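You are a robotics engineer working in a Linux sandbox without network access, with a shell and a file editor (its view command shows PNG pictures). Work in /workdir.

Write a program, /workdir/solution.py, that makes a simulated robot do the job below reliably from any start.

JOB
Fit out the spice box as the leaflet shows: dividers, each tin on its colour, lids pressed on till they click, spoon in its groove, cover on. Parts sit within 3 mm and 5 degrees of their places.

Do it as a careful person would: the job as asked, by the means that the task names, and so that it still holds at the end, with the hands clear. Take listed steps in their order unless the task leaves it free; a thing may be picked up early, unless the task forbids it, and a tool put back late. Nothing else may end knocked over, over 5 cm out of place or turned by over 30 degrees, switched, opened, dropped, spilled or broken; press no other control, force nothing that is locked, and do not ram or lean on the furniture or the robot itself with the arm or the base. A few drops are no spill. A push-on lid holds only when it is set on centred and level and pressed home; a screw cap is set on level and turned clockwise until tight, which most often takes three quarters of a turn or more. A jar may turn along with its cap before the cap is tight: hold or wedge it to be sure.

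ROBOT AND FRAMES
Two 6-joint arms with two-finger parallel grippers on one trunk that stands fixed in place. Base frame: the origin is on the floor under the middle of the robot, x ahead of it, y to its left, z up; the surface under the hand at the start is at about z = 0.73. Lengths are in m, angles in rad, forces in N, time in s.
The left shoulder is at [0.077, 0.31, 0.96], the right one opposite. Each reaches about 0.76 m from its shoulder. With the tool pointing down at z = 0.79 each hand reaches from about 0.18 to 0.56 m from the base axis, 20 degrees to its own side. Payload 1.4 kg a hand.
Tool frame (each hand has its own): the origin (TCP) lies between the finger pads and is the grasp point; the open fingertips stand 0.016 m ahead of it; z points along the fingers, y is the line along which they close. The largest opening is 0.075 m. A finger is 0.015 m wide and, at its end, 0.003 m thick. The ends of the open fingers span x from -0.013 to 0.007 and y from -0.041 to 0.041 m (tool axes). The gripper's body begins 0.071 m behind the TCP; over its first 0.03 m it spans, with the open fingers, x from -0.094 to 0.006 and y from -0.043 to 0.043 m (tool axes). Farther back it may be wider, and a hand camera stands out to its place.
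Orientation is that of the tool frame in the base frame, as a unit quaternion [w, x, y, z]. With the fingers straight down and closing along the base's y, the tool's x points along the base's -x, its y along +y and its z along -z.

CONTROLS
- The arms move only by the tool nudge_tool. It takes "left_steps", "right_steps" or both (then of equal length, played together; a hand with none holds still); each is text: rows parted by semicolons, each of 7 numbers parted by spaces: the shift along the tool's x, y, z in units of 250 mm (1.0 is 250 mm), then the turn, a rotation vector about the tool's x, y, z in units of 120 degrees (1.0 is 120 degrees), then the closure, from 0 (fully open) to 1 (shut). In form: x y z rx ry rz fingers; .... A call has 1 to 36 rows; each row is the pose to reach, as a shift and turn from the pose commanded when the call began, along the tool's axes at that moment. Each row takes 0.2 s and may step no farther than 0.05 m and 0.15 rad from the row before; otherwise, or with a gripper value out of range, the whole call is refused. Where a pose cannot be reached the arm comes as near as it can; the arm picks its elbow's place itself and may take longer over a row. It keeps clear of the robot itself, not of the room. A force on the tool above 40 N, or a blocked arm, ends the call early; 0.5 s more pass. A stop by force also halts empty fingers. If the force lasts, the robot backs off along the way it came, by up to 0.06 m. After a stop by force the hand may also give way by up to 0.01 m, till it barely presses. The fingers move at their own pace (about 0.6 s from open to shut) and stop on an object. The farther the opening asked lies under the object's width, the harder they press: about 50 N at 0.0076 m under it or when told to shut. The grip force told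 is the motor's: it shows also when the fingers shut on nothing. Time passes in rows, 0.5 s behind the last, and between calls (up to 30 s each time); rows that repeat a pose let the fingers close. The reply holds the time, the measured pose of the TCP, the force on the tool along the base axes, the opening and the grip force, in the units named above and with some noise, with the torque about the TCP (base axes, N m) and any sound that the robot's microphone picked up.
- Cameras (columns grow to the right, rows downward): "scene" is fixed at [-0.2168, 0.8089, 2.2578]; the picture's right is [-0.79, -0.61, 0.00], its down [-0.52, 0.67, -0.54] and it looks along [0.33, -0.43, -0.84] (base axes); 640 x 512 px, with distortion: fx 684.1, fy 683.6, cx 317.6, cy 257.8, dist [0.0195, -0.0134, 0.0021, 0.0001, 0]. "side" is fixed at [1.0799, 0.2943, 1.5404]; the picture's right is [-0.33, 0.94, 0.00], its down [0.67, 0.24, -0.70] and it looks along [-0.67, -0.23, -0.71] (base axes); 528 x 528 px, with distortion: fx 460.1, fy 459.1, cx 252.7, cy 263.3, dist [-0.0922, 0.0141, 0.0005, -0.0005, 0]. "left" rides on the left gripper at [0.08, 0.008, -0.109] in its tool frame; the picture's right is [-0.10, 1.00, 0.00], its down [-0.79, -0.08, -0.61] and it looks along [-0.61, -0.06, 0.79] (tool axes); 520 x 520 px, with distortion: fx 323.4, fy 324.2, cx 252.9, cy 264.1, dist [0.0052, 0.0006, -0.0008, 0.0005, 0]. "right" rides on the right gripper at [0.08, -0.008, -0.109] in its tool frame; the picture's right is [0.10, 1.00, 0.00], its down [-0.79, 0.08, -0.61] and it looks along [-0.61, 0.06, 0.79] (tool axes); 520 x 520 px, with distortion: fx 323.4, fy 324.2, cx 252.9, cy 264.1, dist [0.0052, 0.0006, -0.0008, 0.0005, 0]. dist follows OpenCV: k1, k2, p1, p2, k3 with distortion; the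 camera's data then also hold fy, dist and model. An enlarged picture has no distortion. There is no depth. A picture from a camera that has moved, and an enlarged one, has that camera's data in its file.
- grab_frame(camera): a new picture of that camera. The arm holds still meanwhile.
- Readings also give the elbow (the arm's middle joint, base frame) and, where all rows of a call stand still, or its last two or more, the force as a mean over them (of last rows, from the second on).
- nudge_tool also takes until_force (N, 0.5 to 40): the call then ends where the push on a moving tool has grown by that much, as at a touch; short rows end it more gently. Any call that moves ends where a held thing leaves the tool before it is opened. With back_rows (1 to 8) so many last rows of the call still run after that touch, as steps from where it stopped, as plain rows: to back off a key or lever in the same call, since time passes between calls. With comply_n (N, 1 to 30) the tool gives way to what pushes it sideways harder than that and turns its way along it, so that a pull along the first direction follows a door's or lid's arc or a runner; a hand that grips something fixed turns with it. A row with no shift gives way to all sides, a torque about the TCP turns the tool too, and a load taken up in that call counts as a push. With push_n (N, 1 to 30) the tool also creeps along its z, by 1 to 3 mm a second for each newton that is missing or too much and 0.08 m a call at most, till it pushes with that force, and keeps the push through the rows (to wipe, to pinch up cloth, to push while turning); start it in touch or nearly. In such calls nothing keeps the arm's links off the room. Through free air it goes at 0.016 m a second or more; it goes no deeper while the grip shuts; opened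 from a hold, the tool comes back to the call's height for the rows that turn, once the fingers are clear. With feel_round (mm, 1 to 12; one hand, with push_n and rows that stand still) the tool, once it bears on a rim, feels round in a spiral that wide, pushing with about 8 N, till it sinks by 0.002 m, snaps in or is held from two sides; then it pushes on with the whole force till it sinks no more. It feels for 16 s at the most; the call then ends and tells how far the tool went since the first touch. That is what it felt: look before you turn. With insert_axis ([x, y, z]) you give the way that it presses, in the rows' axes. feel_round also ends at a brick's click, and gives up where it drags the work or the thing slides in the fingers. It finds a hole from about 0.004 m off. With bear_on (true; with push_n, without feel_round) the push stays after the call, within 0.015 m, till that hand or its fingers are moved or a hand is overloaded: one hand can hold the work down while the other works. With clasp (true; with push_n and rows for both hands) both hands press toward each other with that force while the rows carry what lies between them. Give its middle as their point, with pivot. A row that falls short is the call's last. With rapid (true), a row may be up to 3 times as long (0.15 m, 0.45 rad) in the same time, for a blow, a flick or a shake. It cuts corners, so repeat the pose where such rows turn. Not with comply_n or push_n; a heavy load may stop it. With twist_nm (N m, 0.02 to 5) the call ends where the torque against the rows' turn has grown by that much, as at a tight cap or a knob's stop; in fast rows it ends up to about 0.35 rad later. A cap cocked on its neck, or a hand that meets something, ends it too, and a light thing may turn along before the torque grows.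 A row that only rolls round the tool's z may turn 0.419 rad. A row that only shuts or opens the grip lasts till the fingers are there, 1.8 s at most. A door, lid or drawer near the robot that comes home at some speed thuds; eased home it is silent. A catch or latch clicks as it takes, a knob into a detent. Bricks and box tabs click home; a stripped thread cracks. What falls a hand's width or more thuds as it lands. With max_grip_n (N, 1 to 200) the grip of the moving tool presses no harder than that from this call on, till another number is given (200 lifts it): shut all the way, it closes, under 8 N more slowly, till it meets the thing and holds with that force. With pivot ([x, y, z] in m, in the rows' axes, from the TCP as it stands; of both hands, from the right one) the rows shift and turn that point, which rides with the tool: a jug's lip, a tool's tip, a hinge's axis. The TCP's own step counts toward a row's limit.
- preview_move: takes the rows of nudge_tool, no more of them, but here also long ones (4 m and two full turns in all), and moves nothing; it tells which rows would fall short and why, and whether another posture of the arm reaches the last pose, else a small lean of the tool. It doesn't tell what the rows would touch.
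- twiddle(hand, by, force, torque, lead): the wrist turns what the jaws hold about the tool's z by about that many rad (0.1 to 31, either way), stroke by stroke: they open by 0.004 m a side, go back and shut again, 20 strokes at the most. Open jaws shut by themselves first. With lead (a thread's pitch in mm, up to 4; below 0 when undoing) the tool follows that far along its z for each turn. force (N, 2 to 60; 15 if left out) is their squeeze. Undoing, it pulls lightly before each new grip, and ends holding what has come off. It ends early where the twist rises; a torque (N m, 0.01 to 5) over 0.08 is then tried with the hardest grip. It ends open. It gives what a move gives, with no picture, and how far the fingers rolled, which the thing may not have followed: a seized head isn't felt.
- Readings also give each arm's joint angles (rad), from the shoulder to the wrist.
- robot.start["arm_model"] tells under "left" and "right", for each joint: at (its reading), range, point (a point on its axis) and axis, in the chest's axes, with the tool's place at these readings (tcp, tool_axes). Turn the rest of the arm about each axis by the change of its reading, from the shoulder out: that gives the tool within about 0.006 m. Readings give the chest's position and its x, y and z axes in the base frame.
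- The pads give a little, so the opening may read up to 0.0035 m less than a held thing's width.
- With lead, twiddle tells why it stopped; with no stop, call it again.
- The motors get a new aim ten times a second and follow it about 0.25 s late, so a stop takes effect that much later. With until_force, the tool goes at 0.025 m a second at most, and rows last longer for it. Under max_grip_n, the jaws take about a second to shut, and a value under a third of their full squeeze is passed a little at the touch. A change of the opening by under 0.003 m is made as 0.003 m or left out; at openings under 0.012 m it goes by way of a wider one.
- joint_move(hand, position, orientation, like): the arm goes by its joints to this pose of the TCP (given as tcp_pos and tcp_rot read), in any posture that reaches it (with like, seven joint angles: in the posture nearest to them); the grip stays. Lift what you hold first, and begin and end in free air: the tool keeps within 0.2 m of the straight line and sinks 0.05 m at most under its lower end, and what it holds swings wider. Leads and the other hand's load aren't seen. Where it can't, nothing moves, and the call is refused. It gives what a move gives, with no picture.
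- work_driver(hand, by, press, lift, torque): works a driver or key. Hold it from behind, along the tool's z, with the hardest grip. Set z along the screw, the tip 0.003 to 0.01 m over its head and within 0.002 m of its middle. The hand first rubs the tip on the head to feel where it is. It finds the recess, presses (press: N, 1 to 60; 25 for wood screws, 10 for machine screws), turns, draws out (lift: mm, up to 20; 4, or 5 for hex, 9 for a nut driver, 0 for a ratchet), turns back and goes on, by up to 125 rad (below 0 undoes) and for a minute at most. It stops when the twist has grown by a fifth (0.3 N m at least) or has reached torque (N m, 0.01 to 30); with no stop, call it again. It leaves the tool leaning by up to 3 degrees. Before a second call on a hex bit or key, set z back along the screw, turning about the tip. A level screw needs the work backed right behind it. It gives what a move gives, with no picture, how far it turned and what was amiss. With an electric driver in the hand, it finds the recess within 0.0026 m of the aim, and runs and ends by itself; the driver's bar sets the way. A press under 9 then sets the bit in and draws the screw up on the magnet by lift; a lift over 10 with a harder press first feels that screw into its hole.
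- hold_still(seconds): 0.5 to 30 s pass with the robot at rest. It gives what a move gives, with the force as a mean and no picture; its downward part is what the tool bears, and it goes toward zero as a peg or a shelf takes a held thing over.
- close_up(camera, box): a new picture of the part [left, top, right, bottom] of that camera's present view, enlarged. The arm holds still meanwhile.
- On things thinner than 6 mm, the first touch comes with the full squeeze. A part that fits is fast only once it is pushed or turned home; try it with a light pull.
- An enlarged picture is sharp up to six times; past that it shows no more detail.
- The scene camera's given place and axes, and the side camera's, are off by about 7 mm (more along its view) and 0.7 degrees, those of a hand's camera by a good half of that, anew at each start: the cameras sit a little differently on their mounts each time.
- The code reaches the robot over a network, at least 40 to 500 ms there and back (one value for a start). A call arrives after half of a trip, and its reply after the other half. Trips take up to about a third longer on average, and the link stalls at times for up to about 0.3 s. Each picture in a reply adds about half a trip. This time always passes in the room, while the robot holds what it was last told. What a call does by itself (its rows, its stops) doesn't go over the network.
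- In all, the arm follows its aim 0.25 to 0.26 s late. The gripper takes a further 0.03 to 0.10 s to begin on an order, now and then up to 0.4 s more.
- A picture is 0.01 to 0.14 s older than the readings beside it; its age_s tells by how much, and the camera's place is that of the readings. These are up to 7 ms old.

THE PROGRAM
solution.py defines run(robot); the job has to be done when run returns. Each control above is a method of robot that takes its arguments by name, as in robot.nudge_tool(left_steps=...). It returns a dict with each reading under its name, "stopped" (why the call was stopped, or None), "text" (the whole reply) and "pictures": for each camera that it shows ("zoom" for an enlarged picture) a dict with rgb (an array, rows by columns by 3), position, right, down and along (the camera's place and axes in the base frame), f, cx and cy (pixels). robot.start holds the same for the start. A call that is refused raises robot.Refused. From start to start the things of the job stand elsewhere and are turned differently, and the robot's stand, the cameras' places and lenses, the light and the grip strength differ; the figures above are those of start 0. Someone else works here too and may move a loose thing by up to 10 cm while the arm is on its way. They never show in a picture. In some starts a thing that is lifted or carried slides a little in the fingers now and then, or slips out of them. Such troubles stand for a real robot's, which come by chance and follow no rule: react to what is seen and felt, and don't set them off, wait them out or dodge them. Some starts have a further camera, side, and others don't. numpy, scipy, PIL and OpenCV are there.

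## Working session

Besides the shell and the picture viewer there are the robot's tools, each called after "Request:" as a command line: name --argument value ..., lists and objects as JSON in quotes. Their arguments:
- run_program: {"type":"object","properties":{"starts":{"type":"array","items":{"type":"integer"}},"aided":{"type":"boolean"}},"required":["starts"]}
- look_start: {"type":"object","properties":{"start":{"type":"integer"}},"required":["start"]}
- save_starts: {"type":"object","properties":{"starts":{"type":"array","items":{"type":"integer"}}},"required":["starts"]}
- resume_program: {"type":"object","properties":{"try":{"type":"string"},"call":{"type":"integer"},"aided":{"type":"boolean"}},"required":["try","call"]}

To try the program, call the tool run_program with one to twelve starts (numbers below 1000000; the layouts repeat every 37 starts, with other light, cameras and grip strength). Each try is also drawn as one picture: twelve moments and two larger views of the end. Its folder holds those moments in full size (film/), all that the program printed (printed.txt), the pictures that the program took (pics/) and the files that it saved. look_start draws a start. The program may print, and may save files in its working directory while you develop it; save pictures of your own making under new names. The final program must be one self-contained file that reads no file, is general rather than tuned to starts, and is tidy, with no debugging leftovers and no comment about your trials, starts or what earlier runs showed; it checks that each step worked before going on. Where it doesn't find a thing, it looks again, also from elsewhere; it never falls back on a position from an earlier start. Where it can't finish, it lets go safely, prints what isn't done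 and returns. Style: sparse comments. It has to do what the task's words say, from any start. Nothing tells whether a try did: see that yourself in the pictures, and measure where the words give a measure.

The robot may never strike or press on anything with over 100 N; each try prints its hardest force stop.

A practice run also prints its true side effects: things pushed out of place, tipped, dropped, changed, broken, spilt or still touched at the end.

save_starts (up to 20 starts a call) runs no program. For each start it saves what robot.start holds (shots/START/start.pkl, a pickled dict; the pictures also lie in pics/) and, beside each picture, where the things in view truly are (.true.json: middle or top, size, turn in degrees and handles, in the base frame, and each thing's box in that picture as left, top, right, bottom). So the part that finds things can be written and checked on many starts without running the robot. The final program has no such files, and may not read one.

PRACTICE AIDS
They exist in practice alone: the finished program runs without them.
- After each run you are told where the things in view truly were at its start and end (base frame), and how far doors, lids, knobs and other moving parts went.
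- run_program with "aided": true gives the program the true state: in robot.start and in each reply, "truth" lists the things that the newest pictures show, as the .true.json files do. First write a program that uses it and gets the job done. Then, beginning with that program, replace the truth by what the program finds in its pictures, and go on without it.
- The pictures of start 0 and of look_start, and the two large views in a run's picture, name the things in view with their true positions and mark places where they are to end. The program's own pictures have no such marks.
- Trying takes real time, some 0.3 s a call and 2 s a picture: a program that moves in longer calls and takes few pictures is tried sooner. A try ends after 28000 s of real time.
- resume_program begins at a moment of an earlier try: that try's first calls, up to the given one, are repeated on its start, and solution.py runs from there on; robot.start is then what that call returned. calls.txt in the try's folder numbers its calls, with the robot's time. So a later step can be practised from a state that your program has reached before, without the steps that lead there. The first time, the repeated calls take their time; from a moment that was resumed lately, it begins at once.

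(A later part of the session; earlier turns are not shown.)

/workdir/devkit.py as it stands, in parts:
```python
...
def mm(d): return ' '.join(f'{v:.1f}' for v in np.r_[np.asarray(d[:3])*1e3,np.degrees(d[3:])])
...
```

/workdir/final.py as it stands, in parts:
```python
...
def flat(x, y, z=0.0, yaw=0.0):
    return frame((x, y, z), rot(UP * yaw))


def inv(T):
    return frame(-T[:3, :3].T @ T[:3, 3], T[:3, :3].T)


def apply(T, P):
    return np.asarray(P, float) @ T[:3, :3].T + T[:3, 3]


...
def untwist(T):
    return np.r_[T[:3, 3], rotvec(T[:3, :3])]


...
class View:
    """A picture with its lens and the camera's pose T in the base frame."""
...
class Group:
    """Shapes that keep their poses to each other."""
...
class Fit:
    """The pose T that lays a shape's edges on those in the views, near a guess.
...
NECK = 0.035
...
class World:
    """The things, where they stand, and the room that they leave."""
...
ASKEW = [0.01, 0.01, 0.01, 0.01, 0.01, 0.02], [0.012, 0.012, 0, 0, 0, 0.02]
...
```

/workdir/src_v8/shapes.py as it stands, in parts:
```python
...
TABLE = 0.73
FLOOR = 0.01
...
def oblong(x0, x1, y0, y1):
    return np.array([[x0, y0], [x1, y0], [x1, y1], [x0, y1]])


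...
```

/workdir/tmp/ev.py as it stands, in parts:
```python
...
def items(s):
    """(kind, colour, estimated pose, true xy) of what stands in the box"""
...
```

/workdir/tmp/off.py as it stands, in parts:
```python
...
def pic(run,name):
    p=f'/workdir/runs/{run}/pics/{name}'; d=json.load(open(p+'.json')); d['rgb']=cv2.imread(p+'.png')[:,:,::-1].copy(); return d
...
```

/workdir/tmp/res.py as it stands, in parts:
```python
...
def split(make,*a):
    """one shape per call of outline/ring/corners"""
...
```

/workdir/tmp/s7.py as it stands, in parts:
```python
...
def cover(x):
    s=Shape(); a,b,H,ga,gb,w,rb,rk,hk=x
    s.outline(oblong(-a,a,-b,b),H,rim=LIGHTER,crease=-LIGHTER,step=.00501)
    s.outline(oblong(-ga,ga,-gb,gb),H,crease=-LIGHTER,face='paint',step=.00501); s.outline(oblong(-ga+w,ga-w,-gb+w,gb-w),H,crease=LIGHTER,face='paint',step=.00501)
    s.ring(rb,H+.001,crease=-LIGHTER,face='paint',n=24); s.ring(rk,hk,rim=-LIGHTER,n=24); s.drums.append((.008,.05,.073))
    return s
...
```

```bash
cd /workdir && cat src/shapes.py | sed -n 95,190p; cat src/fit.py
```

```text
                              (-93, 93, 58, 63, 27.5), (-93, 93, -64, -58, 27.5),
                              (-93, 93, -99.5, -94.5, 27.5), (-99, -93, -106, 69, 20),
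                              (93, 99, -106, 69, 20), (-99, 99, 63, 69, 20),
                              (-99, 99, -106, -94.5, 20), (-99, 99, -106, 69, 0)]:
        s.block(np.array([x0, y0, -10]) / 1000, np.array([x1, y1, z]) / 1000)
    return s


def tin_shape(colour, whole=False):
    """A tin; `whole` adds the edges that tell its ends apart when it lies on its side."""
    s = Shape()
    label = LIGHTER if colour == "black" else contrast(colour, "table")
    s.ring(0.02367, 0.0075, crease=label, face="band", n=36)
    s.ring(0.02367, 0.031, crease=-label, face="band", n=36)
    s.ring(0.021, 0.0416, crease=LIGHTER, rim=-LIGHTER, face="mouth")
    s.ring(0.0227, 0.0416, rim=-LIGHTER, crease=-LIGHTER)
    if whole:
        s.ring(0.0235, 0, rim=ANY, crease=ANY, face="foot", n=36)
        s.ring(0.0233, 0.0347, crease=ANY, face="band", n=36)
        s.walls.append((0.0237, 0.009, 0.03, label))
    s.drums += [(0.022, 0, 0.0417), (0.0234, 0, 0.0345)]
    return s


def lid_shape():
    s = Shape()
    s.ring(0.02505, 0.00835, rim=WARMER, crease=-LIGHTER, n=80)
    s.ring(0.00705, 0.0233, rim=LIGHTER, n=24)
    s.walls.append((0.00715, 0.018, 0.023, LIGHTER))
    s.drums += [(0.0056, 0.008, 0.017), (0.007, 0.017, 0.023), (0.0245, 0, 0.0082)]
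    return s


def divider_shape(half, notches=()):
    """A divider, from the middle of its lower edge; without notches on top it has one below."""
    s, foot = Shape(), oblong(-half, half, -0.0024, 0.0024)
    ends = [-half, *(x + dx for x in notches for dx in (-0.003, 0.003)), half]
    for x0, x1 in zip(ends[::2], ends[1::2]):
        top = np.insert(oblong(x0 + 0.0002, x1 - 0.0002, -0.0024, 0.0024), 2, 0.0258, 1)
        for a, b, step in zip(top, np.roll(top, -1, 0), (0.0015, 0.0004) * 2):
            s.line(a, b, UP, unit(np.cross(b - a, UP)), ANY, -LIGHTER, step)
    s.outline(foot, 0.0002, rim=ANY, face="foot", step=0.003)
    s.corners(foot, 0.001, 0.025, ANY)
    low = 0.014 if notches else 0.001
    for x, side in itertools.product(ends[1:-1] or (-0.003, 0.003), (1, -1)):
        s.line((x, side * 0.0024, low), (x, side * 0.0024, low + 0.011), (0, side, 0), (0, side, 0), crease=ANY, step=0.0015)
    s.block((-half + 0.0005, -0.0021, 0.0005), (half - 0.0005, 0.0021, 0.0255))
    return s


def rack_shape():
    s = Shape()
    s.outline(oblong(-0.054, 0.054, -0.0475, 0.0475), 0.006, rim=contrast("brown", "table"))
    for x0, x1 in ((-0.0475, -0.0365), (0.0365, 0.0475)):
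        for y0, y1 in ((-0.0475, -0.0375), (-0.0305, -0.0035), (0.0035, 0.0305), (0.0375, 0.0475)):
            s.outline(oblong(x0, x1, y0, y1), 0.016, crease=-LIGHTER, rim=ANY)
            s.block((x0 + 0.001, y0 + 0.001, 0), (x1 - 0.001, y1 - 0.001, 0.015))
    s.block((-0.053, -0.0465, 0), (0.053, 0.0465, 0.005))
    return s


def spoon_shape():
    """The spoon, from the middle of its length, with its bowl toward +x."""
    s = Shape()
    handle = [[0.023, 0.00237, 0.0034], [-0.0538, 0.00424, 0.0025], [-0.0538, -0.00424, 0.0025], [0.023, -0.00237, 0.0034]]
    for a, b, step in zip(handle, handle[1:], (0.002, 0.0006, 0.002)):
        s.line(a, b, crease=WARMER, step=step)
    a = np.linspace(-2.8, 2.8, 36)
    s.add(np.column_stack([0.0383 + 0.0152 * np.cos(a), 0.01055 * np.sin(a), 0.0062 + 0 * a]),
          unit(np.column_stack([-0.0152 * np.sin(a), 0.01055 * np.cos(a), 0 * a])), UP, UP, SKIP, WARMER)
    s.block((-0.054, -0.004, 0), (0.023, 0.004, 0.002))
    s.block((0.025, -0.009, 0), (0.052, 0.009, 0.003))
    return s


def cover_shape():
    s = Shape()
    foot, gold = oblong(-0.0992, 0.0992, -0.0875, 0.0875), contrast("brass", "brown")
    s.outline(foot, 0, rim=LIGHTER, face="foot")
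    s.corners(foot, 0, 0.049, LIGHTER)
    s.outline(oblong(-0.0988, 0.0988, -0.0871, 0.0871), 0.05, rim=LIGHTER)
    s.outline(oblong(-0.0877, 0.0877, -0.076, 0.076), 0.05, crease=gold, face="paint")
    s.outline(oblong(-0.0855, 0.0855, -0.0738, 0.0738), 0.05, crease=-gold, face="paint")
    s.ring(0.0141, 0.0517, crease=gold, face="paint", n=24)
    s.ring(0.0098, 0.0746, rim=ANY, n=24)
    s.drums += [(0.007, 0.05, 0.066), (0.0108, 0.066, 0.0725)]
    s.block((-0.099, -0.087, 0), (0.099, 0.087, 0.0495))
    return s


def leaflet_shape():
    """The leaning leaflet and its stand as steps, from the middle of its lower edge."""
    s = Shape()
    for z in np.arange(0, 0.26, 0.02):
        s.block((0.577 * z, -0.215, 0), (0.25, 0.215, z + 0.02))
    return s
from core import *  #dev

ANY, SKIP = np.zeros(3), np.full(3, np.nan)
LIGHTER = unit([1, 1, 1])
WARMER = unit([0.55, 0.2, -0.75])


class Shape:
    """A thing's edges and solids in its own frame.

    An edge has a face on its left and one on its right, and an expected change of log colour:
    `rim` from the thing to what lies behind it, `crease` from the left face to the right one.
    """

    def __init__(self):
        self.rows = np.zeros((0, 7, 3))
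        self.walls, self.blocks, self.drums = [], [], []
        self.trust = 1.0

    def add(self, *columns):
        self.rows = np.concatenate([self.rows, np.stack(np.broadcast_arrays(*columns, self.trust), 1)])

    def line(self, a, b, left=UP, right=UP, rim=SKIP, crease=SKIP, step=0.004):
        a, b = np.asarray(a, float), np.asarray(b, float)
        n = max(2, round(np.linalg.norm(b - a) / step))
        self.add(a + np.outer((np.arange(n) + 0.5) / n, b - a), unit(b - a), left, right, rim, crease)

    def outline(self, corners, z, rim=SKIP, crease=SKIP, face="top", step=0.004):
        """A level polygon, anticlockwise: a solid's top or foot, a hole's mouth, or paint."""
        for a, b in zip(corners, np.roll(corners, -1, 0)):
            a, b = np.r_[a, z], np.r_[b, z]
            self.line(a, b, *self.faces(face, unit(np.cross(b - a, UP))), rim, crease, step)

    def corners(self, corners, z0, z1, rim):
        """The upright edges of a prism, where they stand against what lies behind it."""
        sides = unit(np.cross(np.insert(np.roll(corners, -1, 0) - corners, 2, 0, 1), UP))
        for at, before, after in zip(corners, np.roll(sides, 1, 0), sides):
            self.line(np.r_[at, z0], np.r_[at, z1], before, after, rim, step=0.002)

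    def ring(self, r, z, rim=SKIP, crease=SKIP, face="top", at=(0, 0), n=48):
        a = np.linspace(0, 2 * np.pi, n, endpoint=False)
        out = np.column_stack([np.cos(a), np.sin(a), 0 * a])
        self.add(np.r_[at, z] + r * out, np.cross(UP, out), *self.faces(face, out), rim, crease)

    @staticmethod
    def faces(face, out):
        slope = 0.8 * out + 0.6 * UP
        return {"top": (UP, out), "foot": (out, -UP), "mouth": (-out, UP), "paint": (UP, UP), "band": (out, out),
                "above slope": (UP, slope), "below slope": (slope, out)}[face]

    def block(self, low, high):
        self.blocks.append((low, high))

    def edges(self, eye):
        """Points, tangents, expected contrasts and weights of the edges that face the eye."""
        P, D, left, right, rim, crease, trust = self.rows.transpose(1, 0, 2)
        look = unit(eye - P)
        a, b = np.sum(left * look, 1, keepdims=True), np.sum(right * look, 1, keepdims=True)
        want = np.where((a > 0) & (b > 0), crease, np.where(a > 0, rim, -rim))
        ok = (np.maximum(a, b)[:, 0] > 0.12) & ~np.isnan(want[:, 0])
        parts = [(P[ok], D[ok], want[ok], trust[ok, 0])]
        for r, z0, z1, rim in self.walls:
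            far = np.hypot(*eye[:2])
            for side in (1, -1) if far > 1.5 * r else ():
                a = np.arctan2(eye[1], eye[0]) + side * np.arccos(r / far)
                P = np.array([[r * np.cos(a), r * np.sin(a), z] for z in np.arange(z0, z1, 0.0015)])
                parts.append((P, np.tile(side * UP, (len(P), 1)), np.tile(rim, (len(P), 1)), np.ones(len(P))))
        return [np.concatenate(c) for c in zip(*parts)]

    def hides(self, eye, P, grow=0.0):
        """Which of the points P lie behind one of the solids."""
        d = P - eye
        d = np.where(np.abs(d) < 1e-9, 1e-9, d)
        end = 1 - 0.0003 / np.linalg.norm(d, axis=1)
        hidden = np.zeros(len(P), bool)
        for low, high in self.blocks:
            t0, t1 = (np.subtract(low, grow) - eye) / d, (np.add(high, grow) - eye) / d
            hidden |= np.maximum(np.minimum(t0, t1).max(1), 0) < np.minimum(np.maximum(t0, t1).min(1), end)
        for r, z0, z1 in self.drums:
            a, b = np.sum(d[:, :2] ** 2, 1), d[:, :2] @ eye[:2]
            root = np.sqrt(np.maximum(b * b - a * (eye[:2] @ eye[:2] - (r + grow) ** 2), 0))
            t0, t1 = (z0 - grow - eye[2]) / d[:, 2], (z1 + grow - eye[2]) / d[:, 2]
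            enter = np.maximum((-b - root) / a, np.minimum(t0, t1))
            hidden |= np.maximum(enter, 0) < np.minimum(np.minimum((-b + root) / a, np.maximum(t0, t1)), end)
        return hidden

    def distance(self, P):
        """How far each of the points P lies outside the solids."""
        gaps = [np.maximum(low - P, P - high) for low, high in self.blocks]
        gaps += [np.column_stack([np.hypot(P[:, 0], P[:, 1]) - r, np.maximum(z0 - P[:, 2], P[:, 2] - z1)])
                 for r, z0, z1 in self.drums]
        return np.min([np.linalg.norm(np.maximum(g, 0), axis=1) + np.minimum(g.max(1), 0) for g in gaps], 0)


class Group:
    """Shapes that keep their poses to each other."""

    def __init__(self, parts):
        self.parts = parts

    def edges(self, eye):
        found = []
        for shape, T in self.parts:
            P, D, want, trust = shape.edges(apply(inv(T), eye))
            found.append((apply(T, P), D @ T[:3, :3].T, want, trust))
        return [np.concatenate(c) for c in zip(*found)]

    def hides(self, eye, P, grow=0.0):
        return np.any([shape.hides(apply(inv(T), eye), apply(inv(T), P), grow) for shape, T in self.parts], 0)


class Trace:
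    """A shape's visible edges in one view, with the picture's contrast across each of them."""

    def __init__(self, view, shape, T, others, reach):
        self.view = view
        eye = apply(inv(T), view.T[:3, 3])
        P, D, want, trust = shape.edges(eye)
        W = apply(T, P)
        ok = (apply(inv(view.T), W)[:, 2] > 0.02) & view.clear(view.project(W)) & ~shape.hides(eye, P, -0.0001)
        for other, pose in others:
            ok[ok] = ~other.hides(apply(inv(pose), view.T[:3, 3]), apply(inv(pose), W[ok]), 0.001)
        along = view.project(apply(T, P + 1e-4 * D)) - view.project(W)
        scale = view.f[0] / np.linalg.norm(P - eye, axis=1)
        ok &= np.linalg.norm(along, axis=1) > 2e-5 * scale
        self.P, self.trust, self.scale, want, along = P[ok], trust[ok], scale[ok], want[ok], unit(along[ok])
        self.uv, self.normal = view.project(W[ok]), np.column_stack([-along[:, 1], along[:, 0]])
        if not ok.any():
            return
        self.span = int(np.clip(reach * np.median(self.scale), 3, 70))
        self.steps = np.arange(-self.span, self.span + 1.0)
        at = self.uv[:, None] + self.normal[:, None] * np.arange(-self.span - 2, self.span + 3)[:, None]
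        strip = sum(view.sample(at + k * along[:, None]) for k in (-1.5, -0.5, 0.5, 1.5)) / 4
        self.slope = strip[:, 2:] - strip[:, :-2]
        logs = np.log(strip + 12)
        change = logs[:, 3:-1] - logs[:, 1:-3]
        score = np.where(want.any(1)[:, None], np.einsum("nsc,nc->ns", change, want), np.linalg.norm(change, axis=2))
        self.score = np.maximum(score, 0) * view.clear(at[:, 2:-2])

    def jacobian(self, T):
        """How each edge moves across itself, in pixels, with a twist of the thing."""
        C = inv(self.view.T) @ T
        X, n = apply(C, self.P), self.normal * self.view.f
        g = np.column_stack([n, -np.sum(n * X[:, :2], 1) / X[:, 2]]) / X[:, 2:] @ C[:3, :3]
        return np.hstack([g, np.cross(self.P, g)])

    def match(self, faint):
        s, i = self.score, np.arange(len(self.P))
        peak = (s >= np.roll(s, 1, 1)) & (s >= np.roll(s, -1, 1)) & (s > faint)
        best = np.argmax(peak * s ** 0.5 * np.exp(-1.5 * (self.steps / self.span) ** 2), 1)
        self.found = peak[i, best] & (np.abs(self.steps[best]) < self.span)
        line = np.einsum("nsc,nc->ns", self.slope, unit(self.slope[i, best + 1]))
        a, b, c = line[i, best], line[i, best + 1], line[i, best + 2]
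        fine = np.clip(0.5 * (c - a) / np.maximum(2 * b - a - c, 1e-3), -0.8, 0.8)
        self.seen = self.uv + self.normal * (self.steps[best] + fine)[:, None]
        self.weight = self.found * self.trust * np.minimum(s[i, best] / (3 * faint), 1)

    def miss(self, T):
        return np.sum((self.seen - self.view.project(apply(T, self.P))) * self.normal, 1)


class Fit:
    """The pose T that lays a shape's edges on those in the views, near a guess.

    The guess's spread `sigma` and the range to `search` are twists of the frame `about`, given in the shape's.
    """

    def __init__(self, views, shape, guess, sigma, others=(), search=None, reach=(0.003, 0.0015, 0.001), faint=0.05,
                 about=np.eye(4)):
        R = about[:3, :3]
        self.basis = np.block([[R, np.cross(about[:3, 3], R.T).T], [0 * R, R]])
        self.T, self.support, self.count, self.sought, self.info = guess, 0.0, 0, 0, np.zeros((6, 6))
        self.look = lambda r: [t for t in (Trace(v, shape, self.T, others, r) for v in views) if len(t.P)]
        if search is not None:
            self.search(np.asarray(search, float))
        prior = np.linalg.inv(self.basis * np.square(sigma) @ self.basis.T)
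        for r in reach:
            self.traces = self.look(r)
            if not self.traces:
                self.support = self.count = 0
                return
            for t in self.traces:
                t.match(faint)
            weight = np.concatenate([t.weight for t in self.traces])
            span = np.concatenate([np.full(len(t.P), t.span) for t in self.traces])
            J = np.vstack([t.jacobian(self.T) for t in self.traces])
            for soft in (0.4, 0.3, 0.2, 0.15, 0.15):
                miss = np.concatenate([t.miss(self.T) for t in self.traces])
                w = weight / (1 + (miss / (soft * span)) ** 2) ** 2
                self.info = (J.T * w) @ J
                pull = (J.T * w) @ miss - prior @ untwist(inv(guess) @ self.T)
                self.T = self.T @ twist(np.linalg.solve(self.info + prior, pull))
        self.good = (weight > 0) & (np.abs(miss) < np.maximum(0.3 * span, 0.9))
        self.support, self.count, self.sought = self.good.mean(), int(self.good.sum()), len(self.good)
        self.spread = np.sqrt(np.diag(np.linalg.inv(self.info + prior)))

    def search(self, half):
        """Move to the best pose on a grid of this half width in each of the six freedoms."""
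        traces = self.look(0.001)
        if not traces:
            return
        lever = np.r_[1, 1, 1, np.full(3, max(np.linalg.norm(t.P, axis=1).max() for t in traces))]
        used = np.count_nonzero(half)
        cell = max((np.prod(2 * (half * lever)[half > 0]) / 6000) ** (1 / used), 0.0005)
        axes = [np.linspace(-h, h, 1 + 2 * int(np.ceil(h * k / cell))) for h, k in zip(half, lever)]
        grid = np.stack(np.meshgrid(*axes), -1).reshape(-1, 6).astype(np.float32)
        total = np.zeros(len(grid))
        for t in self.look(np.linalg.norm(half * lever) + 0.001):
            score = (t.score / (t.score + 0.2)).astype(np.float32)
            wide = int(cell * np.median(t.scale) / 2)
            score = cv2.dilate(score, np.ones((1, 2 * wide + 1), np.uint8))
            score = np.pad(score, ((0, 0), (1, 1)))
            J = (t.jacobian(self.T) @ self.basis).astype(np.float32)
            for i in range(len(J)):
                total += score[i, np.clip(grid @ J[i] + t.span + 1.5, 0, 2 * t.span + 2).astype(int)]
        best = np.argmax(total * (1 - 0.03 * np.sum((grid / np.maximum(half, 1e-9)) ** 2, 1)))
        self.T = self.T @ twist(self.basis @ grid[best])
```

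```bash
cd /workdir && cat src/arm.py; sed -n 60,150p src/core.py
```

```text
from kin import *  #dev
from shapes import *  #dev

OPEN = 0.075
ROW = np.array([0.25] * 3 + [np.radians(120)] * 3)
MASSES = np.array([0, 1.4, 0.98, 0.46, 0.35, 0.7])
# Errors of an arm: six joint zeros, the give of four joints under load, and the place and tilt of its foot.
ERROR_MEAN = np.r_[np.radians([0, 0.26, -0.77, 0.3, 0, 0, 0.05, 0.13, 0.54, 1]), 0.002, -0.001, -0.0027, 0, -0.0145]
ERROR_SPREAD = np.r_[np.radians([0.5, 0.25, 0.3, 2.5, 2, 2.5, 0.02, 0.07, 0.1, 0.2]), 0.012, 0.004, 0.002, 0.004, 0.006]
# How far each joint may rest from its aim, held by friction.
PLAY = np.radians([0.15, 0.25, 0.3, 0.48, 0.5, 0.53])

# The plate that carries the arms, as the motors keep clear of it and as the cameras see it.
PLATE = np.array([[-0.3, -0.46, 0.79], [0.15, 0.46, 0.86]])
PLATE_POINTS = lattice(PLATE[0], PLATE[1] + [0.018, 0, 0], 0.02)
# How far each joint gives under a torque, per N m.
GIVE = np.radians([0.15, 0.22, 0.32, 6.0, 6.4, 5.7])


class Trouble(Exception):
    pass


class Missing(Trouble):
    def __init__(self, thing):
        super().__init__(f"the {thing.name} is not where it was")
        self.thing = thing


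def raised(T, height):
    return frame(UP * height) @ T


class Link:
    """The robot, with its latest readings."""

    def __init__(self, robot):
        self.robot, self.last, self.sounds, self.unsure = robot, robot.start, "", set()

    def call(self, control, **arguments):
        try:
            reply = getattr(self.robot, control)(**arguments)
        except self.robot.Refused as refusal:
            raise Trouble(f"{control} was refused: {refusal}")
        if "left_tcp_pos" in reply:
            self.last = reply
        self.sounds += str(reply.get("heard") or "")
        return reply


class Arm:
    """One arm. Poses are true poses of the TCP unless they are called told."""

    def __init__(self, link, name):
        self.link, self.name = link, name
        self.chain = Chain(link.last, name)
        self.mount = MOUNT[name]
        self.errors = ERROR_MEAN.copy()
        self.aim = self.told()
        self.lens, self.skew, self.holding = None, np.eye(4), 0
        self.closure = float(np.clip(1 - self.reading("opening") / OPEN, 0, 1))

    def reading(self, what):
        return self.link.last[f"{self.name}_{what}"]

    def told(self):
        return frame(self.reading("tcp_pos"), from_quat(self.reading("tcp_rot")))

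    def sensitivity(self, told):
        """The tool's shift and turn, in base axes, for each of the arm's errors."""
        q = self.chain.joints(told)
        P, A, T = self.chain.axes(q)
        centres = np.array([P[0], (P[1] + P[2]) / 2, (P[2] + P[3]) / 2, (P[3] + P[4]) / 2, P[5],
                            apply(T, [-0.03, 0, -0.11])])
        torque = [A[i] @ np.cross(MASSES[i:] @ (centres[i:] - P[i]), -9.81 * UP) for i in range(1, 5)]
        J = np.vstack([np.cross(A, T[:3, 3] - P).T, A.T])
        tilt = np.vstack([np.cross(np.eye(3)[:2], T[:3, 3] - P[0]).T, np.eye(3)[:, :2]])
        return q, np.hstack([J, J[:, 1:5] * torque, np.eye(6)[:, :3], tilt]), np.array(torque)

    def mounting(self):
        foot = frame(self.chain.point[0])
        return foot @ twist(np.r_[self.errors[10:], 0]) @ inv(foot)

    def true(self, told):
        q, _, torque = self.sensitivity(told)
        bent = q + self.errors[:6] + np.r_[0, self.errors[6:10] * torque, 0]
        return self.skew @ self.mounting() @ self.chain.fk(bent) @ inv(self.chain.fk(q)) @ told

    def order(self, T):
        told = T
        for _ in range(3):
            told = told @ inv(self.true(told)) @ T
        return told

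    def pose(self):
        return self.true(self.told())

    def posture(self, T):
        return self.chain.joints(inv(self.mounting()) @ T)

    def slack(self, T):
        q = self.posture(T)
        return min(self.chain.slack(q - self.errors[:6]), self.chain.slack(q) + 0.05)

    def span(self, T):
        """How far T is from the shoulder, seen from above."""
        return float(np.linalg.norm(T[:2, 3] - self.chain.base))

    def reaches(self, T, margin=0.06):
        return self.slack(T) > margin

    def berth(self, T, P):
        """The gap that the motors reckon between these points of the hand, on its way down, and the robot itself."""
        if T[0, 3] > 0.39:
            return 0.05
        P = apply(self.chain.fk(self.posture(T) - self.errors[:6]), P)
        shoulder = np.maximum(np.linalg.norm(P[:, :2] - self.chain.base, axis=1) - 0.045, PLATE[1, 2] - P[:, 2])
        plate = np.maximum((P - PLATE[1]).max(1), (PLATE[0] - P)[:, 1])
        return float(np.minimum(plate, shoulder).min())

    def blinded(self, T):
        """How far the plate stands in the camera's way to the fingers' place at T, from a little over it."""
        eye, (front, _, top) = apply(raised(T, 0.05), self.mount[:3, 3]), PLATE_POINTS.max(0)
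        return max(front + 0.015 - np.interp(top, [T[2, 3], eye[2]], [T[0, 3], eye[0]]), 0)

    def within_reach(self, T):
        """T, drawn in toward the shoulder or pushed out as far as it takes to reach it."""
        out = np.r_[unit(T[:2, 3] - self.chain.base), 0]
        for shift in np.r_[0, np.outer(np.arange(0.005, 0.2, 0.005), [-1, 1]).ravel()]:
            if self.reaches(frame(out * shift) @ T):
                return frame(out * shift) @ T
        return None

    def nearest(self, T):
        T = self.within_reach(T)
        if T is None:
            raise Trouble(f"a pose is out of the {self.name} arm's reach")
        return T

    def route(self, A, B, step=0.035):
        """Poses from A to B that turn about the vertical as far as they can, so that a load stays upright."""
        w, _, _, z = to_quat(B[:3, :3] @ A[:3, :3].T)
        turn = wrap(2 * np.arctan2(z, w))
        for turn in (turn, turn - 2 * np.pi * np.sign(turn)):
            rest = rotvec(A[:3, :3].T @ rot(-UP * turn) @ B[:3, :3])
            n = int(max(np.linalg.norm(B[:3, 3] - A[:3, 3]) / step, (abs(turn) + np.linalg.norm(rest)) / 0.13)) + 1
            path = [frame(A[:3, 3] + (B[:3, 3] - A[:3, 3]) * s, rot(UP * turn * s) @ A[:3, :3] @ rot(rest * s))
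                    for s in np.arange(1, n) / n]
            path = [T if self.reaches(T, 0.02) else self.within_reach(T) for T in path]
            if all(T is not None for T in path):
                return path + [B]
        raise Trouble(f"the {self.name} arm finds no way")

    def send(self, aims):
        """Play told poses as rows."""
        rows = [self.aim]
        for T in aims:
            d = untwist(inv(rows[-1]) @ T)
            n = int(max(np.linalg.norm(d[:3]) / 0.045, np.linalg.norm(d[3:]) / 0.145)) + 1
            rows += [rows[-1] @ twist(d * k / n) for k in range(1, n + 1)]
        for first in range(1, len(rows), 36):
            part = rows[first:first + 36]
            text = "; ".join(" ".join(f"{v:.5f}" for v in [*untwist(inv(self.aim) @ T) / ROW, self.closure])
                             for T in part)
            reply = self.link.call("nudge_tool", **{f"{self.name}_steps": text})
            self.aim, short = part[-1], reply["stopped"] or "out of reach" in reply["text"]
            if short:
                __import__("devkit").note("SHORT", reply["text"].split("\n")[0][:200])  #dev
                self.aim = self.told()
                self.link.unsure |= {"left", "right"} if reply["stopped"] else {self.name}
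            if self.reading("opening") < self.holding:
                raise Trouble(f"the {self.name} hand has lost its hold")
            if reply["stopped"]:
                raise Trouble(reply["stopped"])
            if short:
                return

    def follow(self, path):
        self.send([self.order(T) for T in path])

    def move(self, T, step=0.035, rest=2):
        self.follow(self.route(self.true(self.aim), T, step) + [T] * rest)

    def sync(self):
        """In free air, give the aim anew where a stop or a push has left it unknown."""
        astray = np.abs(self.chain.joints(self.aim) - np.array(self.reading("joint angles"))[JOINTS]) / PLAY
        if self.name in self.link.unsure or astray.max() > 5:
            __import__("devkit").note("  sync", self.name, self.name in self.link.unsure, astray)  #dev
            with contextlib.suppress(Trouble):
                self.link.call("joint_move", hand=self.name, position=self.aim[:3, 3].tolist(),
                               orientation=to_quat(self.aim[:3, :3]), like=self.reading("joint angles"))
                self.link.unsure.discard(self.name)

    def shaken(self, aims, sizes):
        """Told poses with every joint swung to and fro by so many times its play."""
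        swing = PLAY * [1, 0.6, -0.6, 1, 1, 1]
        return [self.chain.fk(self.chain.joints(T) + swing * size * (-1) ** (k // 2))
                for k, (T, size) in enumerate(zip(aims, sizes))]

    def wrist_turns(self, point, shift, yaw=0.0):
        """Turns of the three wrist joints that shift a point of the tool sideways and turn it about the vertical."""
        J = self.chain.jacobian(self.chain.joints(self.aim))
        J[:3] += np.cross(J[3:].T, self.aim[:3, :3] @ point).T
        return np.r_[0, 0, 0, np.linalg.solve(J[[0, 1, 5], 3:], np.r_[shift[:2], yaw])]

    def wiggle(self, aims, point, axes, sizes):
        """Go through told poses while the wrist sways a point along two level axes and about the vertical."""
        k = np.arange(1, len(aims) + 1)
        turns = np.array([self.wrist_turns(point, axes[:3, 0]), self.wrist_turns(point, axes[:3, 1]),
                          self.wrist_turns(point, 0 * UP, 1)])
        waves = np.sin(2 * np.pi * np.outer(k, [1 / 4.3, 1 / 8, 1 / 5.5])) * sizes @ turns
        fade = np.minimum((len(aims) - k) / 6, 1)
        self.send([self.chain.fk(self.chain.joints(T) + w * f) for T, w, f in zip(aims, waves, fade)])

    def line(self, shift, step):
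        n = int(np.linalg.norm(shift) / step) + 1
        return [frame(shift * k / n) @ self.aim for k in range(1, n + 1)]

    def slide(self, shift, step=0.004):
        self.send(self.line(np.asarray(shift, float), step))

    def lag(self, T):
        """T, moved out by as much as the hand trails inward on its way down."""
        return frame(0.0016 * np.r_[unit(T[:2, 3] - self.chain.base), 0]) @ T

    def descend(self, T, height):
        """Come down on T from this height, with the joints freed of their friction and their lag made up for."""
        top = self.nearest(raised(T, height))
        path = [self.order(P) for P in self.route(self.true(self.aim), top, 0.015)]
        path += self.shaken([path[-1]] * 9, np.linspace(2.5, 0, 9))
        self.send(path + [self.order(self.lag(P)) for P in self.route(top, T, 0.005)])

    def trim(self, T, point=(0, 0, 0), level=0.0007, upright=np.inf, tries=6):
        """Bring a point of the tool to where T has it: sideways by the light wrist joints, in height by the shoulder."""
        last = np.zeros(6)
        for attempt in range(tries + 1):
            now = self.pose()
            miss = np.r_[apply(T, point) - apply(now, point), rotvec(T[:3, :3] @ now[:3, :3].T)[2]]
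            high = abs(miss[2]) > upright
            if attempt == tries or (np.hypot(*miss[:2]) < level and abs(miss[3]) < 6 * level and not high):
                return miss
            q, aim = np.array(self.reading("joint angles"))[JOINTS], self.chain.joints(self.aim)
            J = self.chain.jacobian(q)
            J[:3] += np.cross(J[3:].T, now[:3, :3] @ point).T
            rows, joints = ([0, 1, 2, 3], [1, 3, 4, 5]) if high else ([0, 1, 3], [3, 4, 5])
            turn = np.zeros(6)
            turn[joints] = np.clip(np.linalg.solve(J[[0, 1, 2, 5]][np.ix_(rows, joints)], miss[rows]), -0.03, 0.03)
            way = np.sign(turn) * (np.abs(turn) > 0.001)
            ahead = np.where(way == last, np.clip(way * (aim - q), 0.8 * PLAY, 2 * PLAY), 0.8 * PLAY)
            goal, last = np.where(way != 0, q + turn + way * ahead, aim), np.where(way != 0, way, last)
            self.send([self.chain.fk(aim + (goal - aim) * s) for s in (0.6, 1)])

    def pressing(self, aim, point, force):
        """The aim that makes a point of the tool, at rest under this aim, press straight down with this force."""
        q = self.chain.joints(aim)
        J = self.chain.jacobian(q)
        return self.chain.fk(q - GIVE * force * (J[2] + np.cross(J[3:].T, aim[:3, :3] @ point)[:, 2]))

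    def grip(self, opening):
        self.closure = float(np.clip(1 - opening / OPEN, 0, 1))
        self.send([self.aim] * 2)

    def look(self, box=None):
        if box is None:
            view = self.lens = View(self.link.call("grab_frame", camera=self.name)["pictures"][self.name])
        else:
            view = View(self.link.call("close_up", camera=self.name, box=box)["pictures"]["zoom"])
        view.arm, view.opening = self, self.reading("opening")
        self.place(view)
        return view

    def zoom(self, P):
        """An enlarged picture of the points P."""
        uv = self.lens.pixels(apply(inv(self.pose() @ self.mount), P))
        half = np.clip(np.ptp(uv, axis=0).max() / 2 + 4, 44, 250)
        centre = np.clip((uv.min(0) + uv.max(0)) / 2, half, self.lens.w - half)
        return self.look([int(v) for v in (*(centre - half), *(centre + half))])

    def place(self, view):
        """Give a view its true pose and mark what the gripper and the plate hide."""
        view.tool = self.true(view.told @ inv(MOUNT[self.name]))
        view.T = view.tool @ self.mount
        view.blocked[:] = 0
        for part in gripper_parts(view.opening):
            view.block(apply(view.tool, part), 0.02)
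        view.block(apply(self.skew @ self.mounting(), PLATE_POINTS), 0.02)
def yaw_of(T):
    return float(np.arctan2(T[1, 0], T[0, 0]))


def tilt_of(T):
    return float(np.arccos(np.clip(abs(T[2, 2]), 0, 1)))


def upright(T, pitched=False):
    """T without its tilt, or with no other tilt than that of its x axis."""
    return flat(*T[:3, 3], yaw_of(T)) @ frame(R=rot([0, -np.arcsin(T[2, 0]) * pitched, 0]))


def orthonormal(R):
    U, _, Vt = np.linalg.svd(R)
    return U @ Vt


def from_quat(q):
    return Rotation.from_quat([q[1], q[2], q[3], q[0]]).as_matrix()


def to_quat(R):
    x, y, z, w = Rotation.from_matrix(R).as_quat()
    return [float(w), float(x), float(y), float(z)]


class View:
    """A picture with its lens and the camera's pose T in the base frame."""

    def __init__(self, pic):
        self.rgb = np.asarray(pic["rgb"])
        self.img = self.rgb.astype(np.float32)
        self.h, self.w = self.rgb.shape[:2]
        self.f = np.array([pic["f"], pic.get("fy", pic["f"])], float)
        self.c = np.array([pic["cx"], pic["cy"]], float)
        self.dist = np.array(pic.get("dist", np.zeros(5)), float)
        axes = np.column_stack([pic["right"], pic["down"], pic["along"]])
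        self.told = frame(pic["position"], orthonormal(axes))
        self.T = self.told
        self.blocked = np.zeros((self.h, self.w), np.uint8)
        self.tones = None

    def pixels(self, Pc):
        """Pixels of points given in the camera's frame."""
        xy = Pc[..., :2] / np.maximum(Pc[..., 2:], 1e-4)
        if self.dist.any():
            k1, k2, p1, p2, k3 = self.dist
            x, y = xy[..., 0], xy[..., 1]
            r2 = np.minimum(x * x + y * y, 2.0)
            s = 1 + r2 * (k1 + r2 * (k2 + r2 * k3))
            xy = np.stack([x * s + 2 * p1 * x * y + p2 * (r2 + 2 * x * x),
                           y * s + p1 * (r2 + 2 * y * y) + 2 * p2 * x * y], -1)
        return xy * self.f + self.c

    def project(self, P):
        return self.pixels(apply(inv(self.T), P))

    def bearings(self, uv):
        uv = np.asarray(uv, float)
        xy = (uv - self.c) / self.f
        for _ in range(6 if self.dist.any() else 0):
            xy = xy + (uv - self.pixels(np.concatenate([xy, np.ones_like(xy[..., :1])], -1))) / self.f
        return np.concatenate([xy, np.ones_like(xy[..., :1])], -1)

    def on_plane(self, uv, z):
        d = self.bearings(uv) @ self.T[:3, :3].T
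        return self.T[:3, 3] + d * (z - self.T[2, 3]) / np.minimum(d[..., 2:], -1e-3)

    def clear(self, uv):
        """Which pixels lie in the picture and not behind the gripper."""
        u, v = np.clip(uv[..., 0], 0, self.w - 1).astype(int), np.clip(uv[..., 1], 0, self.h - 1).astype(int)
        return (u > 1) & (u < self.w - 3) & (v > 1) & (v < self.h - 3) & (self.blocked[v, u] == 0)

    def block(self, P, margin):
        """Mark the hull of these points as hidden."""
        P = apply(inv(self.T), P)
        P = P[P[:, 2] > 0.03 * np.hypot(P[:, 0], P[:, 1])]
        if len(P):
            hull = cv2.convexHull((P[:, :2] / P[:, 2:] * self.f + self.c).astype(np.int32))
            cv2.fillConvexPoly(self.blocked, hull, 1)
            cv2.polylines(self.blocked, [hull], True, 1, int(self.f[0] * margin))

    def sample(self, uv, img=None):
        img = self.img if img is None else img
        uv = np.asarray(uv, np.float32)
        n = uv.size // 2
        grid = np.zeros((max(1, -(-n // 1024)) * 1024, 2), np.float32)
        grid[:n] = uv.reshape(-1, 2)
        out = cv2.remap(img, grid.reshape(-1, 1024, 2), None, cv2.INTER_LINEAR, borderMode=cv2.BORDER_REPLICATE)
        return out.reshape((-1,) + img.shape[2:])[:n].reshape(uv.shape[:-1] + img.shape[2:])
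```

```bash
cd /workdir && sed -n 60,100p src/shapes.py; cat > tmp/o7.py <<'E'
from off import *
run='055_start132'
W=World(); box=flat(.387,.134,0,np.radians(-147))@flat(0,.01825); box[2,3]=TABLE+FLOOR
v=View(pic(run,'700_zoom'))
T=box
for s in ([.03,.03,0,0,0,.08],[.01,.01,0,0,0,.03]):
    f=Fit([v],W.box.shape,T,[.02]*3+[.05]*3,[],s); T=f.T; print(f.support,f.count,mm(untwist(inv(box)@T)))
S=box@inv(T)
for n in ('700','702','704','706','708','710','712','715'):
    v=View(pic(run,n+'_zoom')); v.T=S@v.T
    if n>'706':
        g=box@W.cover.seat
        fit=max((Fit([v],W.cover.shape,g,[.01]*3+[.03]*3,search=s) for s in ([0.012, 0.012, 0, 0, 0, 0.03], [0.004, 0.004, 0.005, 0.05, 0.05, 0])),key=lambda f:f.count)
        X=inv(g)@fit.T
        print(n,mm(untwist(X)),fit.support,fit.count,apply(X, np.insert(oblong(-0.099, 0.099, -0.088, 0.088), 2, 0, 1))[:, 2]*1e3, fit.spread*1e3)
    print(n, mm(untwist(inv(View(pic(run,'700_zoom')).T)@View(pic(run,n+'_zoom')).T)))
E
cd tmp && ../py o7.py
```

```text
def lattice(low, high, step):
    axes = [np.linspace(a, b, int((b - a) / step + 1.5)) for a, b in zip(low, high)]
    return np.stack(np.meshgrid(*axes), -1).reshape(-1, len(axes))


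def oblong(x0, x1, y0, y1):
    return np.array([[x0, y0], [x1, y0], [x1, y1], [x0, y1]])


def contrast(inside, outside):
    """The direction of the change in log colour from one material to another."""
    a, b, light = np.subtract(MATERIALS[outside][:3], MATERIALS[inside][:3])
    return unit([light + a, light, light + b])


def box_shape():
    """The box, from the middle of its six spots on its floor."""
    s = Shape()
    s.trust = 3
    for colour, at in SPOTS.items():
        s.ring(0.0228, 0, crease=contrast(colour, "table"), face="paint", at=at, n=28)
    s.trust = 1
    s.outline(oblong(-0.0878, 0.0878, -0.0578, 0.0578), 0, crease=-LIGHTER, face="paint")
    s.trust = 0.3
    s.outline(oblong(-0.0877, 0.0877, -0.0578, 0.0578), 0.028, rim=LIGHTER, crease=LIGHTER, face="mouth")
    s.outline(oblong(-0.0621, 0.0621, -0.0943, -0.064), 0.028, rim=ANY, crease=LIGHTER, face="mouth")
    lip, shoulder = oblong(-0.0932, 0.0932, -0.0998, 0.0632), oblong(-0.0994, 0.0994, -0.106, 0.0694)
    s.outline(lip, 0.0278, crease=-LIGHTER)
    s.trust = 0.6
    s.outline(lip, 0.0278, rim=LIGHTER, face="above slope")
    s.outline(shoulder, 0.02, rim=LIGHTER, crease=-LIGHTER, face="below slope")
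    s.corners(shoulder, -FLOOR, 0.019, LIGHTER)
    s.trust = 0.1
    s.outline(shoulder, -FLOOR, rim=LIGHTER, face="foot")
    for x0, x1, y0, y1, z in [(-93, -88, -99.5, 63, 27.5), (88, 93, -99.5, 63, 27.5),
                              (-93, 93, 58, 63, 27.5), (-93, 93, -64, -58, 27.5),
                              (-93, 93, -99.5, -94.5, 27.5), (-99, -93, -106, 69, 20),
                              (93, 99, -106, 69, 20), (-99, 99, 63, 69, 20),
                              (-99, 99, -106, -94.5, 20), (-99, 99, -106, 69, 0)]:
        s.block(np.array([x0, y0, -10]) / 1000, np.array([x1, y1, z]) / 1000)
    return s
python3.13: can't open file '/workdir/o7.py': [Errno 2] No such file or directory
```

```bash
cd /workdir && cat py; ./py tmp/o7.py
```

```text
#!/bin/bash
cd /workdir; PYTHONPATH=$PYTHONPATH:/workdir:/workdir/src exec python "$@"
0.3849056603773585 306 -1.6 -3.3 1.4 0.3 -0.4 -2.5
0.4138364779874214 329 -1.6 -3.4 1.5 0.4 -0.3 -2.5
700 0.0 0.0 0.0 0.0 0.0 0.0
702 0.0 0.0 0.0 -0.0 0.0 -0.0
704 -0.1 0.0 0.0 -0.0 0.0 -0.0
706 -0.1 0.0 0.0 -0.0 0.0 -0.0
708 -1.8 -0.9 5.7 -3.5 3.0 0.8 0.43993231810490696 260 [16.1  5.8 -4.7  5.6] [0.3 0.5 0.4 2.  1.3 2. ]
708 -0.1 -0.1 0.1 -0.0 0.0 -0.0
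710 -3.1 -1.8 6.0 -2.0 2.3 0.2 0.5287162162162162 313 [13.   5.  -1.1  6.9] [0.3 0.4 0.3 1.5 1.2 1.7]
710 -0.1 -0.1 0.1 -0.0 0.0 -0.0
712 0.5 4.2 2.9 -1.3 -1.0 1.4 0.6649746192893401 393 [ 3.2  6.6  2.5 -0.9] [0.2 0.2 0.2 0.8 0.8 1.1]
712 -0.2 -0.1 0.1 -0.0 0.0 -0.0
715 0.6 4.2 1.7 -1.8 -0.7 1.5 0.7258883248730964 429 [ 3.3  5.5  0.1 -2.2] [0.2 0.2 0.2 0.8 0.7 1. ]
715 -0.2 -0.1 0.2 -0.1 0.0 -0.0
```

```bash
cd /workdir && cat > tmp/o8.py <<'E'
from off import *
import contextlib,io
with contextlib.redirect_stdout(io.StringIO()):
    import v055,v049
C=np.insert(oblong(-0.099, 0.099, -0.088, 0.088), 2, 0, 1)
for tag,D in (('055',v055.D),('049',v049.D)):
  for k,(b,t,s,c) in D.items():
    run=f'{tag}_start{k}'
    names=sorted((os.path.basename(p)[:-4] for p in glob.glob(f'/workdir/runs/{run}/pics/*.png')),key=lambda n:int(n.split('_')[0]))
    if k==132: names=[n for n in names if int(n.split('_')[0])<716]
    z=[]
    for n in names[::-1]:
        if n.endswith('zoom'): z.append(n)
        elif z: break
    first,last=z[-1],z[0]
    W=World(); box=flat(b[0]/1e3,b[1]/1e3,0,np.radians(b[2]))@flat(0,.01825); box[2,3]=TABLE+FLOOR
    own=[(W.box.shape,np.eye(4))]+[(d.shape,d.seat) for d in W.dividers]
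    seats=[]
    for tin in W.tins:
        p=min((q for q in t if q),key=lambda q:np.linalg.norm(np.array(q)/1e3-(box@tin.seat)[:2,3]))
        X=flat(*apply(inv(box),np.r_[np.array(p)/1e3,0])[:2]); seats.append(X if np.linalg.norm(X[:2,3]-tin.seat[:2,3])<.003 else tin.seat)
    lids=[(W.lids[0].shape,X@flat(0,0,NECK)) for X in seats]; tins=[(tin.shape,X) for tin,X in zip(W.tins,seats)]
    v=View(pic(run,first)); T=box
    for s in ([.04,.04,0,0,0,.1],[.01,.01,.01,0,0,.03],[.004,.004,.004,.04,.04,0]):
        T=Fit([v],Group(own+lids+tins),T,[.02]*3+[.05]*3,[],s).T
    out=f'{k} '
    for mode in (0,1):
        f=Fit([v],Group(own+lids+tins),T,ASKEW[0],[],ASKEW[1]) if mode else Fit([v],Group(own),T,ASKEW[0],[(sh,T@X) for sh,X in lids+tins],ASKEW[1])
        u=View(pic(run,last)); g=f.T@W.cover.seat
        fit=max((Fit([u],W.cover.shape,g,[.01]*3+[.03]*3,search=s) for s in ([0.012, 0.012, 0, 0, 0, 0.03], [0.004, 0.004, 0.005, 0.05, 0.05, 0])),key=lambda f:f.count)
        X=inv(g)@fit.T
        out+=f'| {f.support:.2f}/{f.count} {mm(untwist(X)):32s} top {apply(X,C)[:,2].max()*1e3:.1f} '
    print(out,'%.2f'%fit.support)
E
./py tmp/o8.py
```

```text
130 | 0.71/433 -0.7 -0.1 -0.5 0.1 -0.4 -0.1     top 0.3 | 0.67/857 -0.5 -0.3 0.1 -0.1 -0.2 0.0      top 0.6  0.84
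131 | 0.62/369 -2.1 -0.2 -1.3 -0.2 0.1 0.1      top -0.8 | 0.71/899 -0.1 -0.9 0.1 -0.1 -0.0 0.1      top 0.3  0.77
132 | 0.75/476 -1.8 -1.4 -0.4 -0.0 -0.0 0.1     top -0.3 | 0.71/931 -0.9 -0.7 0.5 0.2 0.1 -0.1       top 0.8  0.72
133 | 0.73/452 -1.2 -0.6 -0.0 0.1 -0.2 -0.3     top 0.6 | 0.73/945 -2.0 -0.6 -0.3 0.2 0.1 -0.1      top 0.1  0.81
134 | 0.68/446 -1.8 -0.3 0.5 -0.2 0.4 -0.3      top 1.5 | 0.67/886 -1.1 -1.4 0.3 0.2 0.1 0.2        top 0.9  0.73
135 | 0.72/457 1.5 -0.6 0.5 -0.1 -0.1 -0.1      top 0.8 | 0.72/947 1.3 -0.5 0.0 -0.2 -0.1 -0.2      top 0.5  0.81
136 | 0.75/468 -1.5 -0.8 -0.3 0.1 -0.4 -0.2     top 0.5 | 0.69/902 -1.2 -0.9 0.3 -0.1 -0.1 -0.0     top 0.7  0.79
137 | 0.78/467 -1.5 -0.6 -0.2 -0.1 -0.1 -0.0    top 0.2 | 0.80/1015 -1.4 -0.6 -0.1 -0.2 -0.1 0.2     top 0.3  0.77
138 | 0.40/241 -4.2 -1.7 -4.3 -0.7 -0.2 0.6     top -2.8 | 0.45/573 -8.0 1.3 -4.3 -1.0 0.5 1.2       top -1.9  0.82
139 | 0.25/135 -1.9 4.4 4.9 1.7 0.9 -0.3        top 9.1 | 0.19/227 3.4 4.6 4.5 3.3 2.2 0.6          top 13.3  0.22
140 | 0.30/173 1.8 2.0 3.0 3.5 1.8 0.9          top 11.3 | 0.23/282 2.2 1.9 2.9 3.4 1.7 0.7          top 10.9  0.29
141 | 0.17/81 -2.5 2.1 -0.5 3.8 -1.7 0.9       top 8.4 | 0.15/179 2.8 0.8 -1.0 2.0 3.3 0.4         top 7.9  0.12
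82 | 0.20/108 -4.0 -1.0 5.1 2.8 -0.6 1.3       top 10.4 | 0.16/192 -7.0 -2.9 4.1 3.2 0.1 0.8        top 9.1  0.17
85 | 0.78/487 -1.2 -0.3 -0.4 -0.2 -0.1 -0.1    top 0.1 | 0.71/921 -0.5 -0.9 0.7 -0.1 -0.1 -0.2     top 1.0  0.79
87 | 0.53/344 -0.3 -1.0 1.4 1.6 -2.4 -0.3      top 8.0 | 0.39/539 -1.0 -2.6 -0.6 1.7 -1.9 -0.5     top 5.3  0.80
92 | 0.74/454 -0.3 -1.1 0.2 -0.3 0.1 0.0       top 0.8 | 0.70/911 -0.4 -1.6 0.5 -0.2 0.3 0.0       top 1.4  0.77
97 | 0.73/478 -1.0 -1.4 0.1 0.1 0.1 -0.0       top 0.5 | 0.66/885 0.7 -1.8 -0.7 -0.2 -0.1 0.2      top -0.2  0.77
78 | 0.76/461 -2.5 -0.2 -1.2 -0.2 0.1 0.1      top -0.7 | 0.77/986 -0.3 -1.1 0.4 -0.1 0.0 -0.0      top 0.5  0.80
99 | 0.71/447 -2.0 -0.9 -0.7 0.1 -0.4 -0.1     top 0.1 | 0.71/932 -1.4 -1.1 0.2 -0.0 -0.2 0.0      top 0.6  0.74
101 | 0.40/253 1.6 2.1 -6.3 -0.9 -1.0 -0.3      top -3.1 | 0.23/306 2.1 -0.3 -3.1 -1.9 -1.4 -0.4     top 2.1  0.37
106 | 0.68/408 0.0 1.1 -1.3 0.0 0.1 0.1         top -1.0 | 0.72/910 0.3 0.1 -0.6 -0.1 0.1 0.2        top -0.3  0.79
103 | 0.40/238 -0.7 3.4 7.1 3.2 0.5 -0.3        top 12.8 | 0.31/396 -1.0 3.5 6.9 3.1 0.6 -0.2        top 12.7  0.40
105 | 0.57/355 -0.3 0.4 0.8 0.6 0.1 -0.1        top 2.0 | 0.66/858 -0.3 0.1 0.9 0.5 -0.0 -0.0       top 1.6  0.76
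86 | 0.30/173 9.4 -5.8 0.6 -0.0 -0.5 0.8       top 1.5 | 0.26/334 9.6 -1.6 1.1 -0.2 -0.7 0.9       top 2.6  0.37
```

```bash
cd /workdir && for s in 130 131 132 133 134 135 136 137 138 139 140 141; do echo "$s: $(grep joint_move runs/055_start$s/calls.txt | awk '{printf "%s(%s) ", $1,$2}')"; done; cat tmp/ed.py
```

```text
130: 537(1128.4) 
131: 799(1508.2) 808(1528.6) 
132: 588(1006.5) 673(1128.8) 675(1134.0) 
133: 
134: 53(133.9) 66(183.3) 690(1537.4) 
135: 
136: 635(1147.3) 
137: 559(986.6) 
138: 42(84.0) 134(300.3) 195(411.4) 197(416.8) 264(549.5) 357(718.7) 402(821.7) 608(1239.0) 
139: 
140: 
141: 145(278.3) 158(309.1) 325(568.5) 339(600.9) 
def sub(f,a,b,n=1):
    f='/workdir/src/'+f; s=open(f).read(); assert a in s,(f,a); open(f,'w').write(s.replace(a,b,n))
def between(f,a,b,new):
    f='/workdir/src/'+f; s=open(f).read(); i=s.index(a); j=s.index(b,i) if b else len(s); open(f,'w').write(s[:i]+new+s[j:])
```

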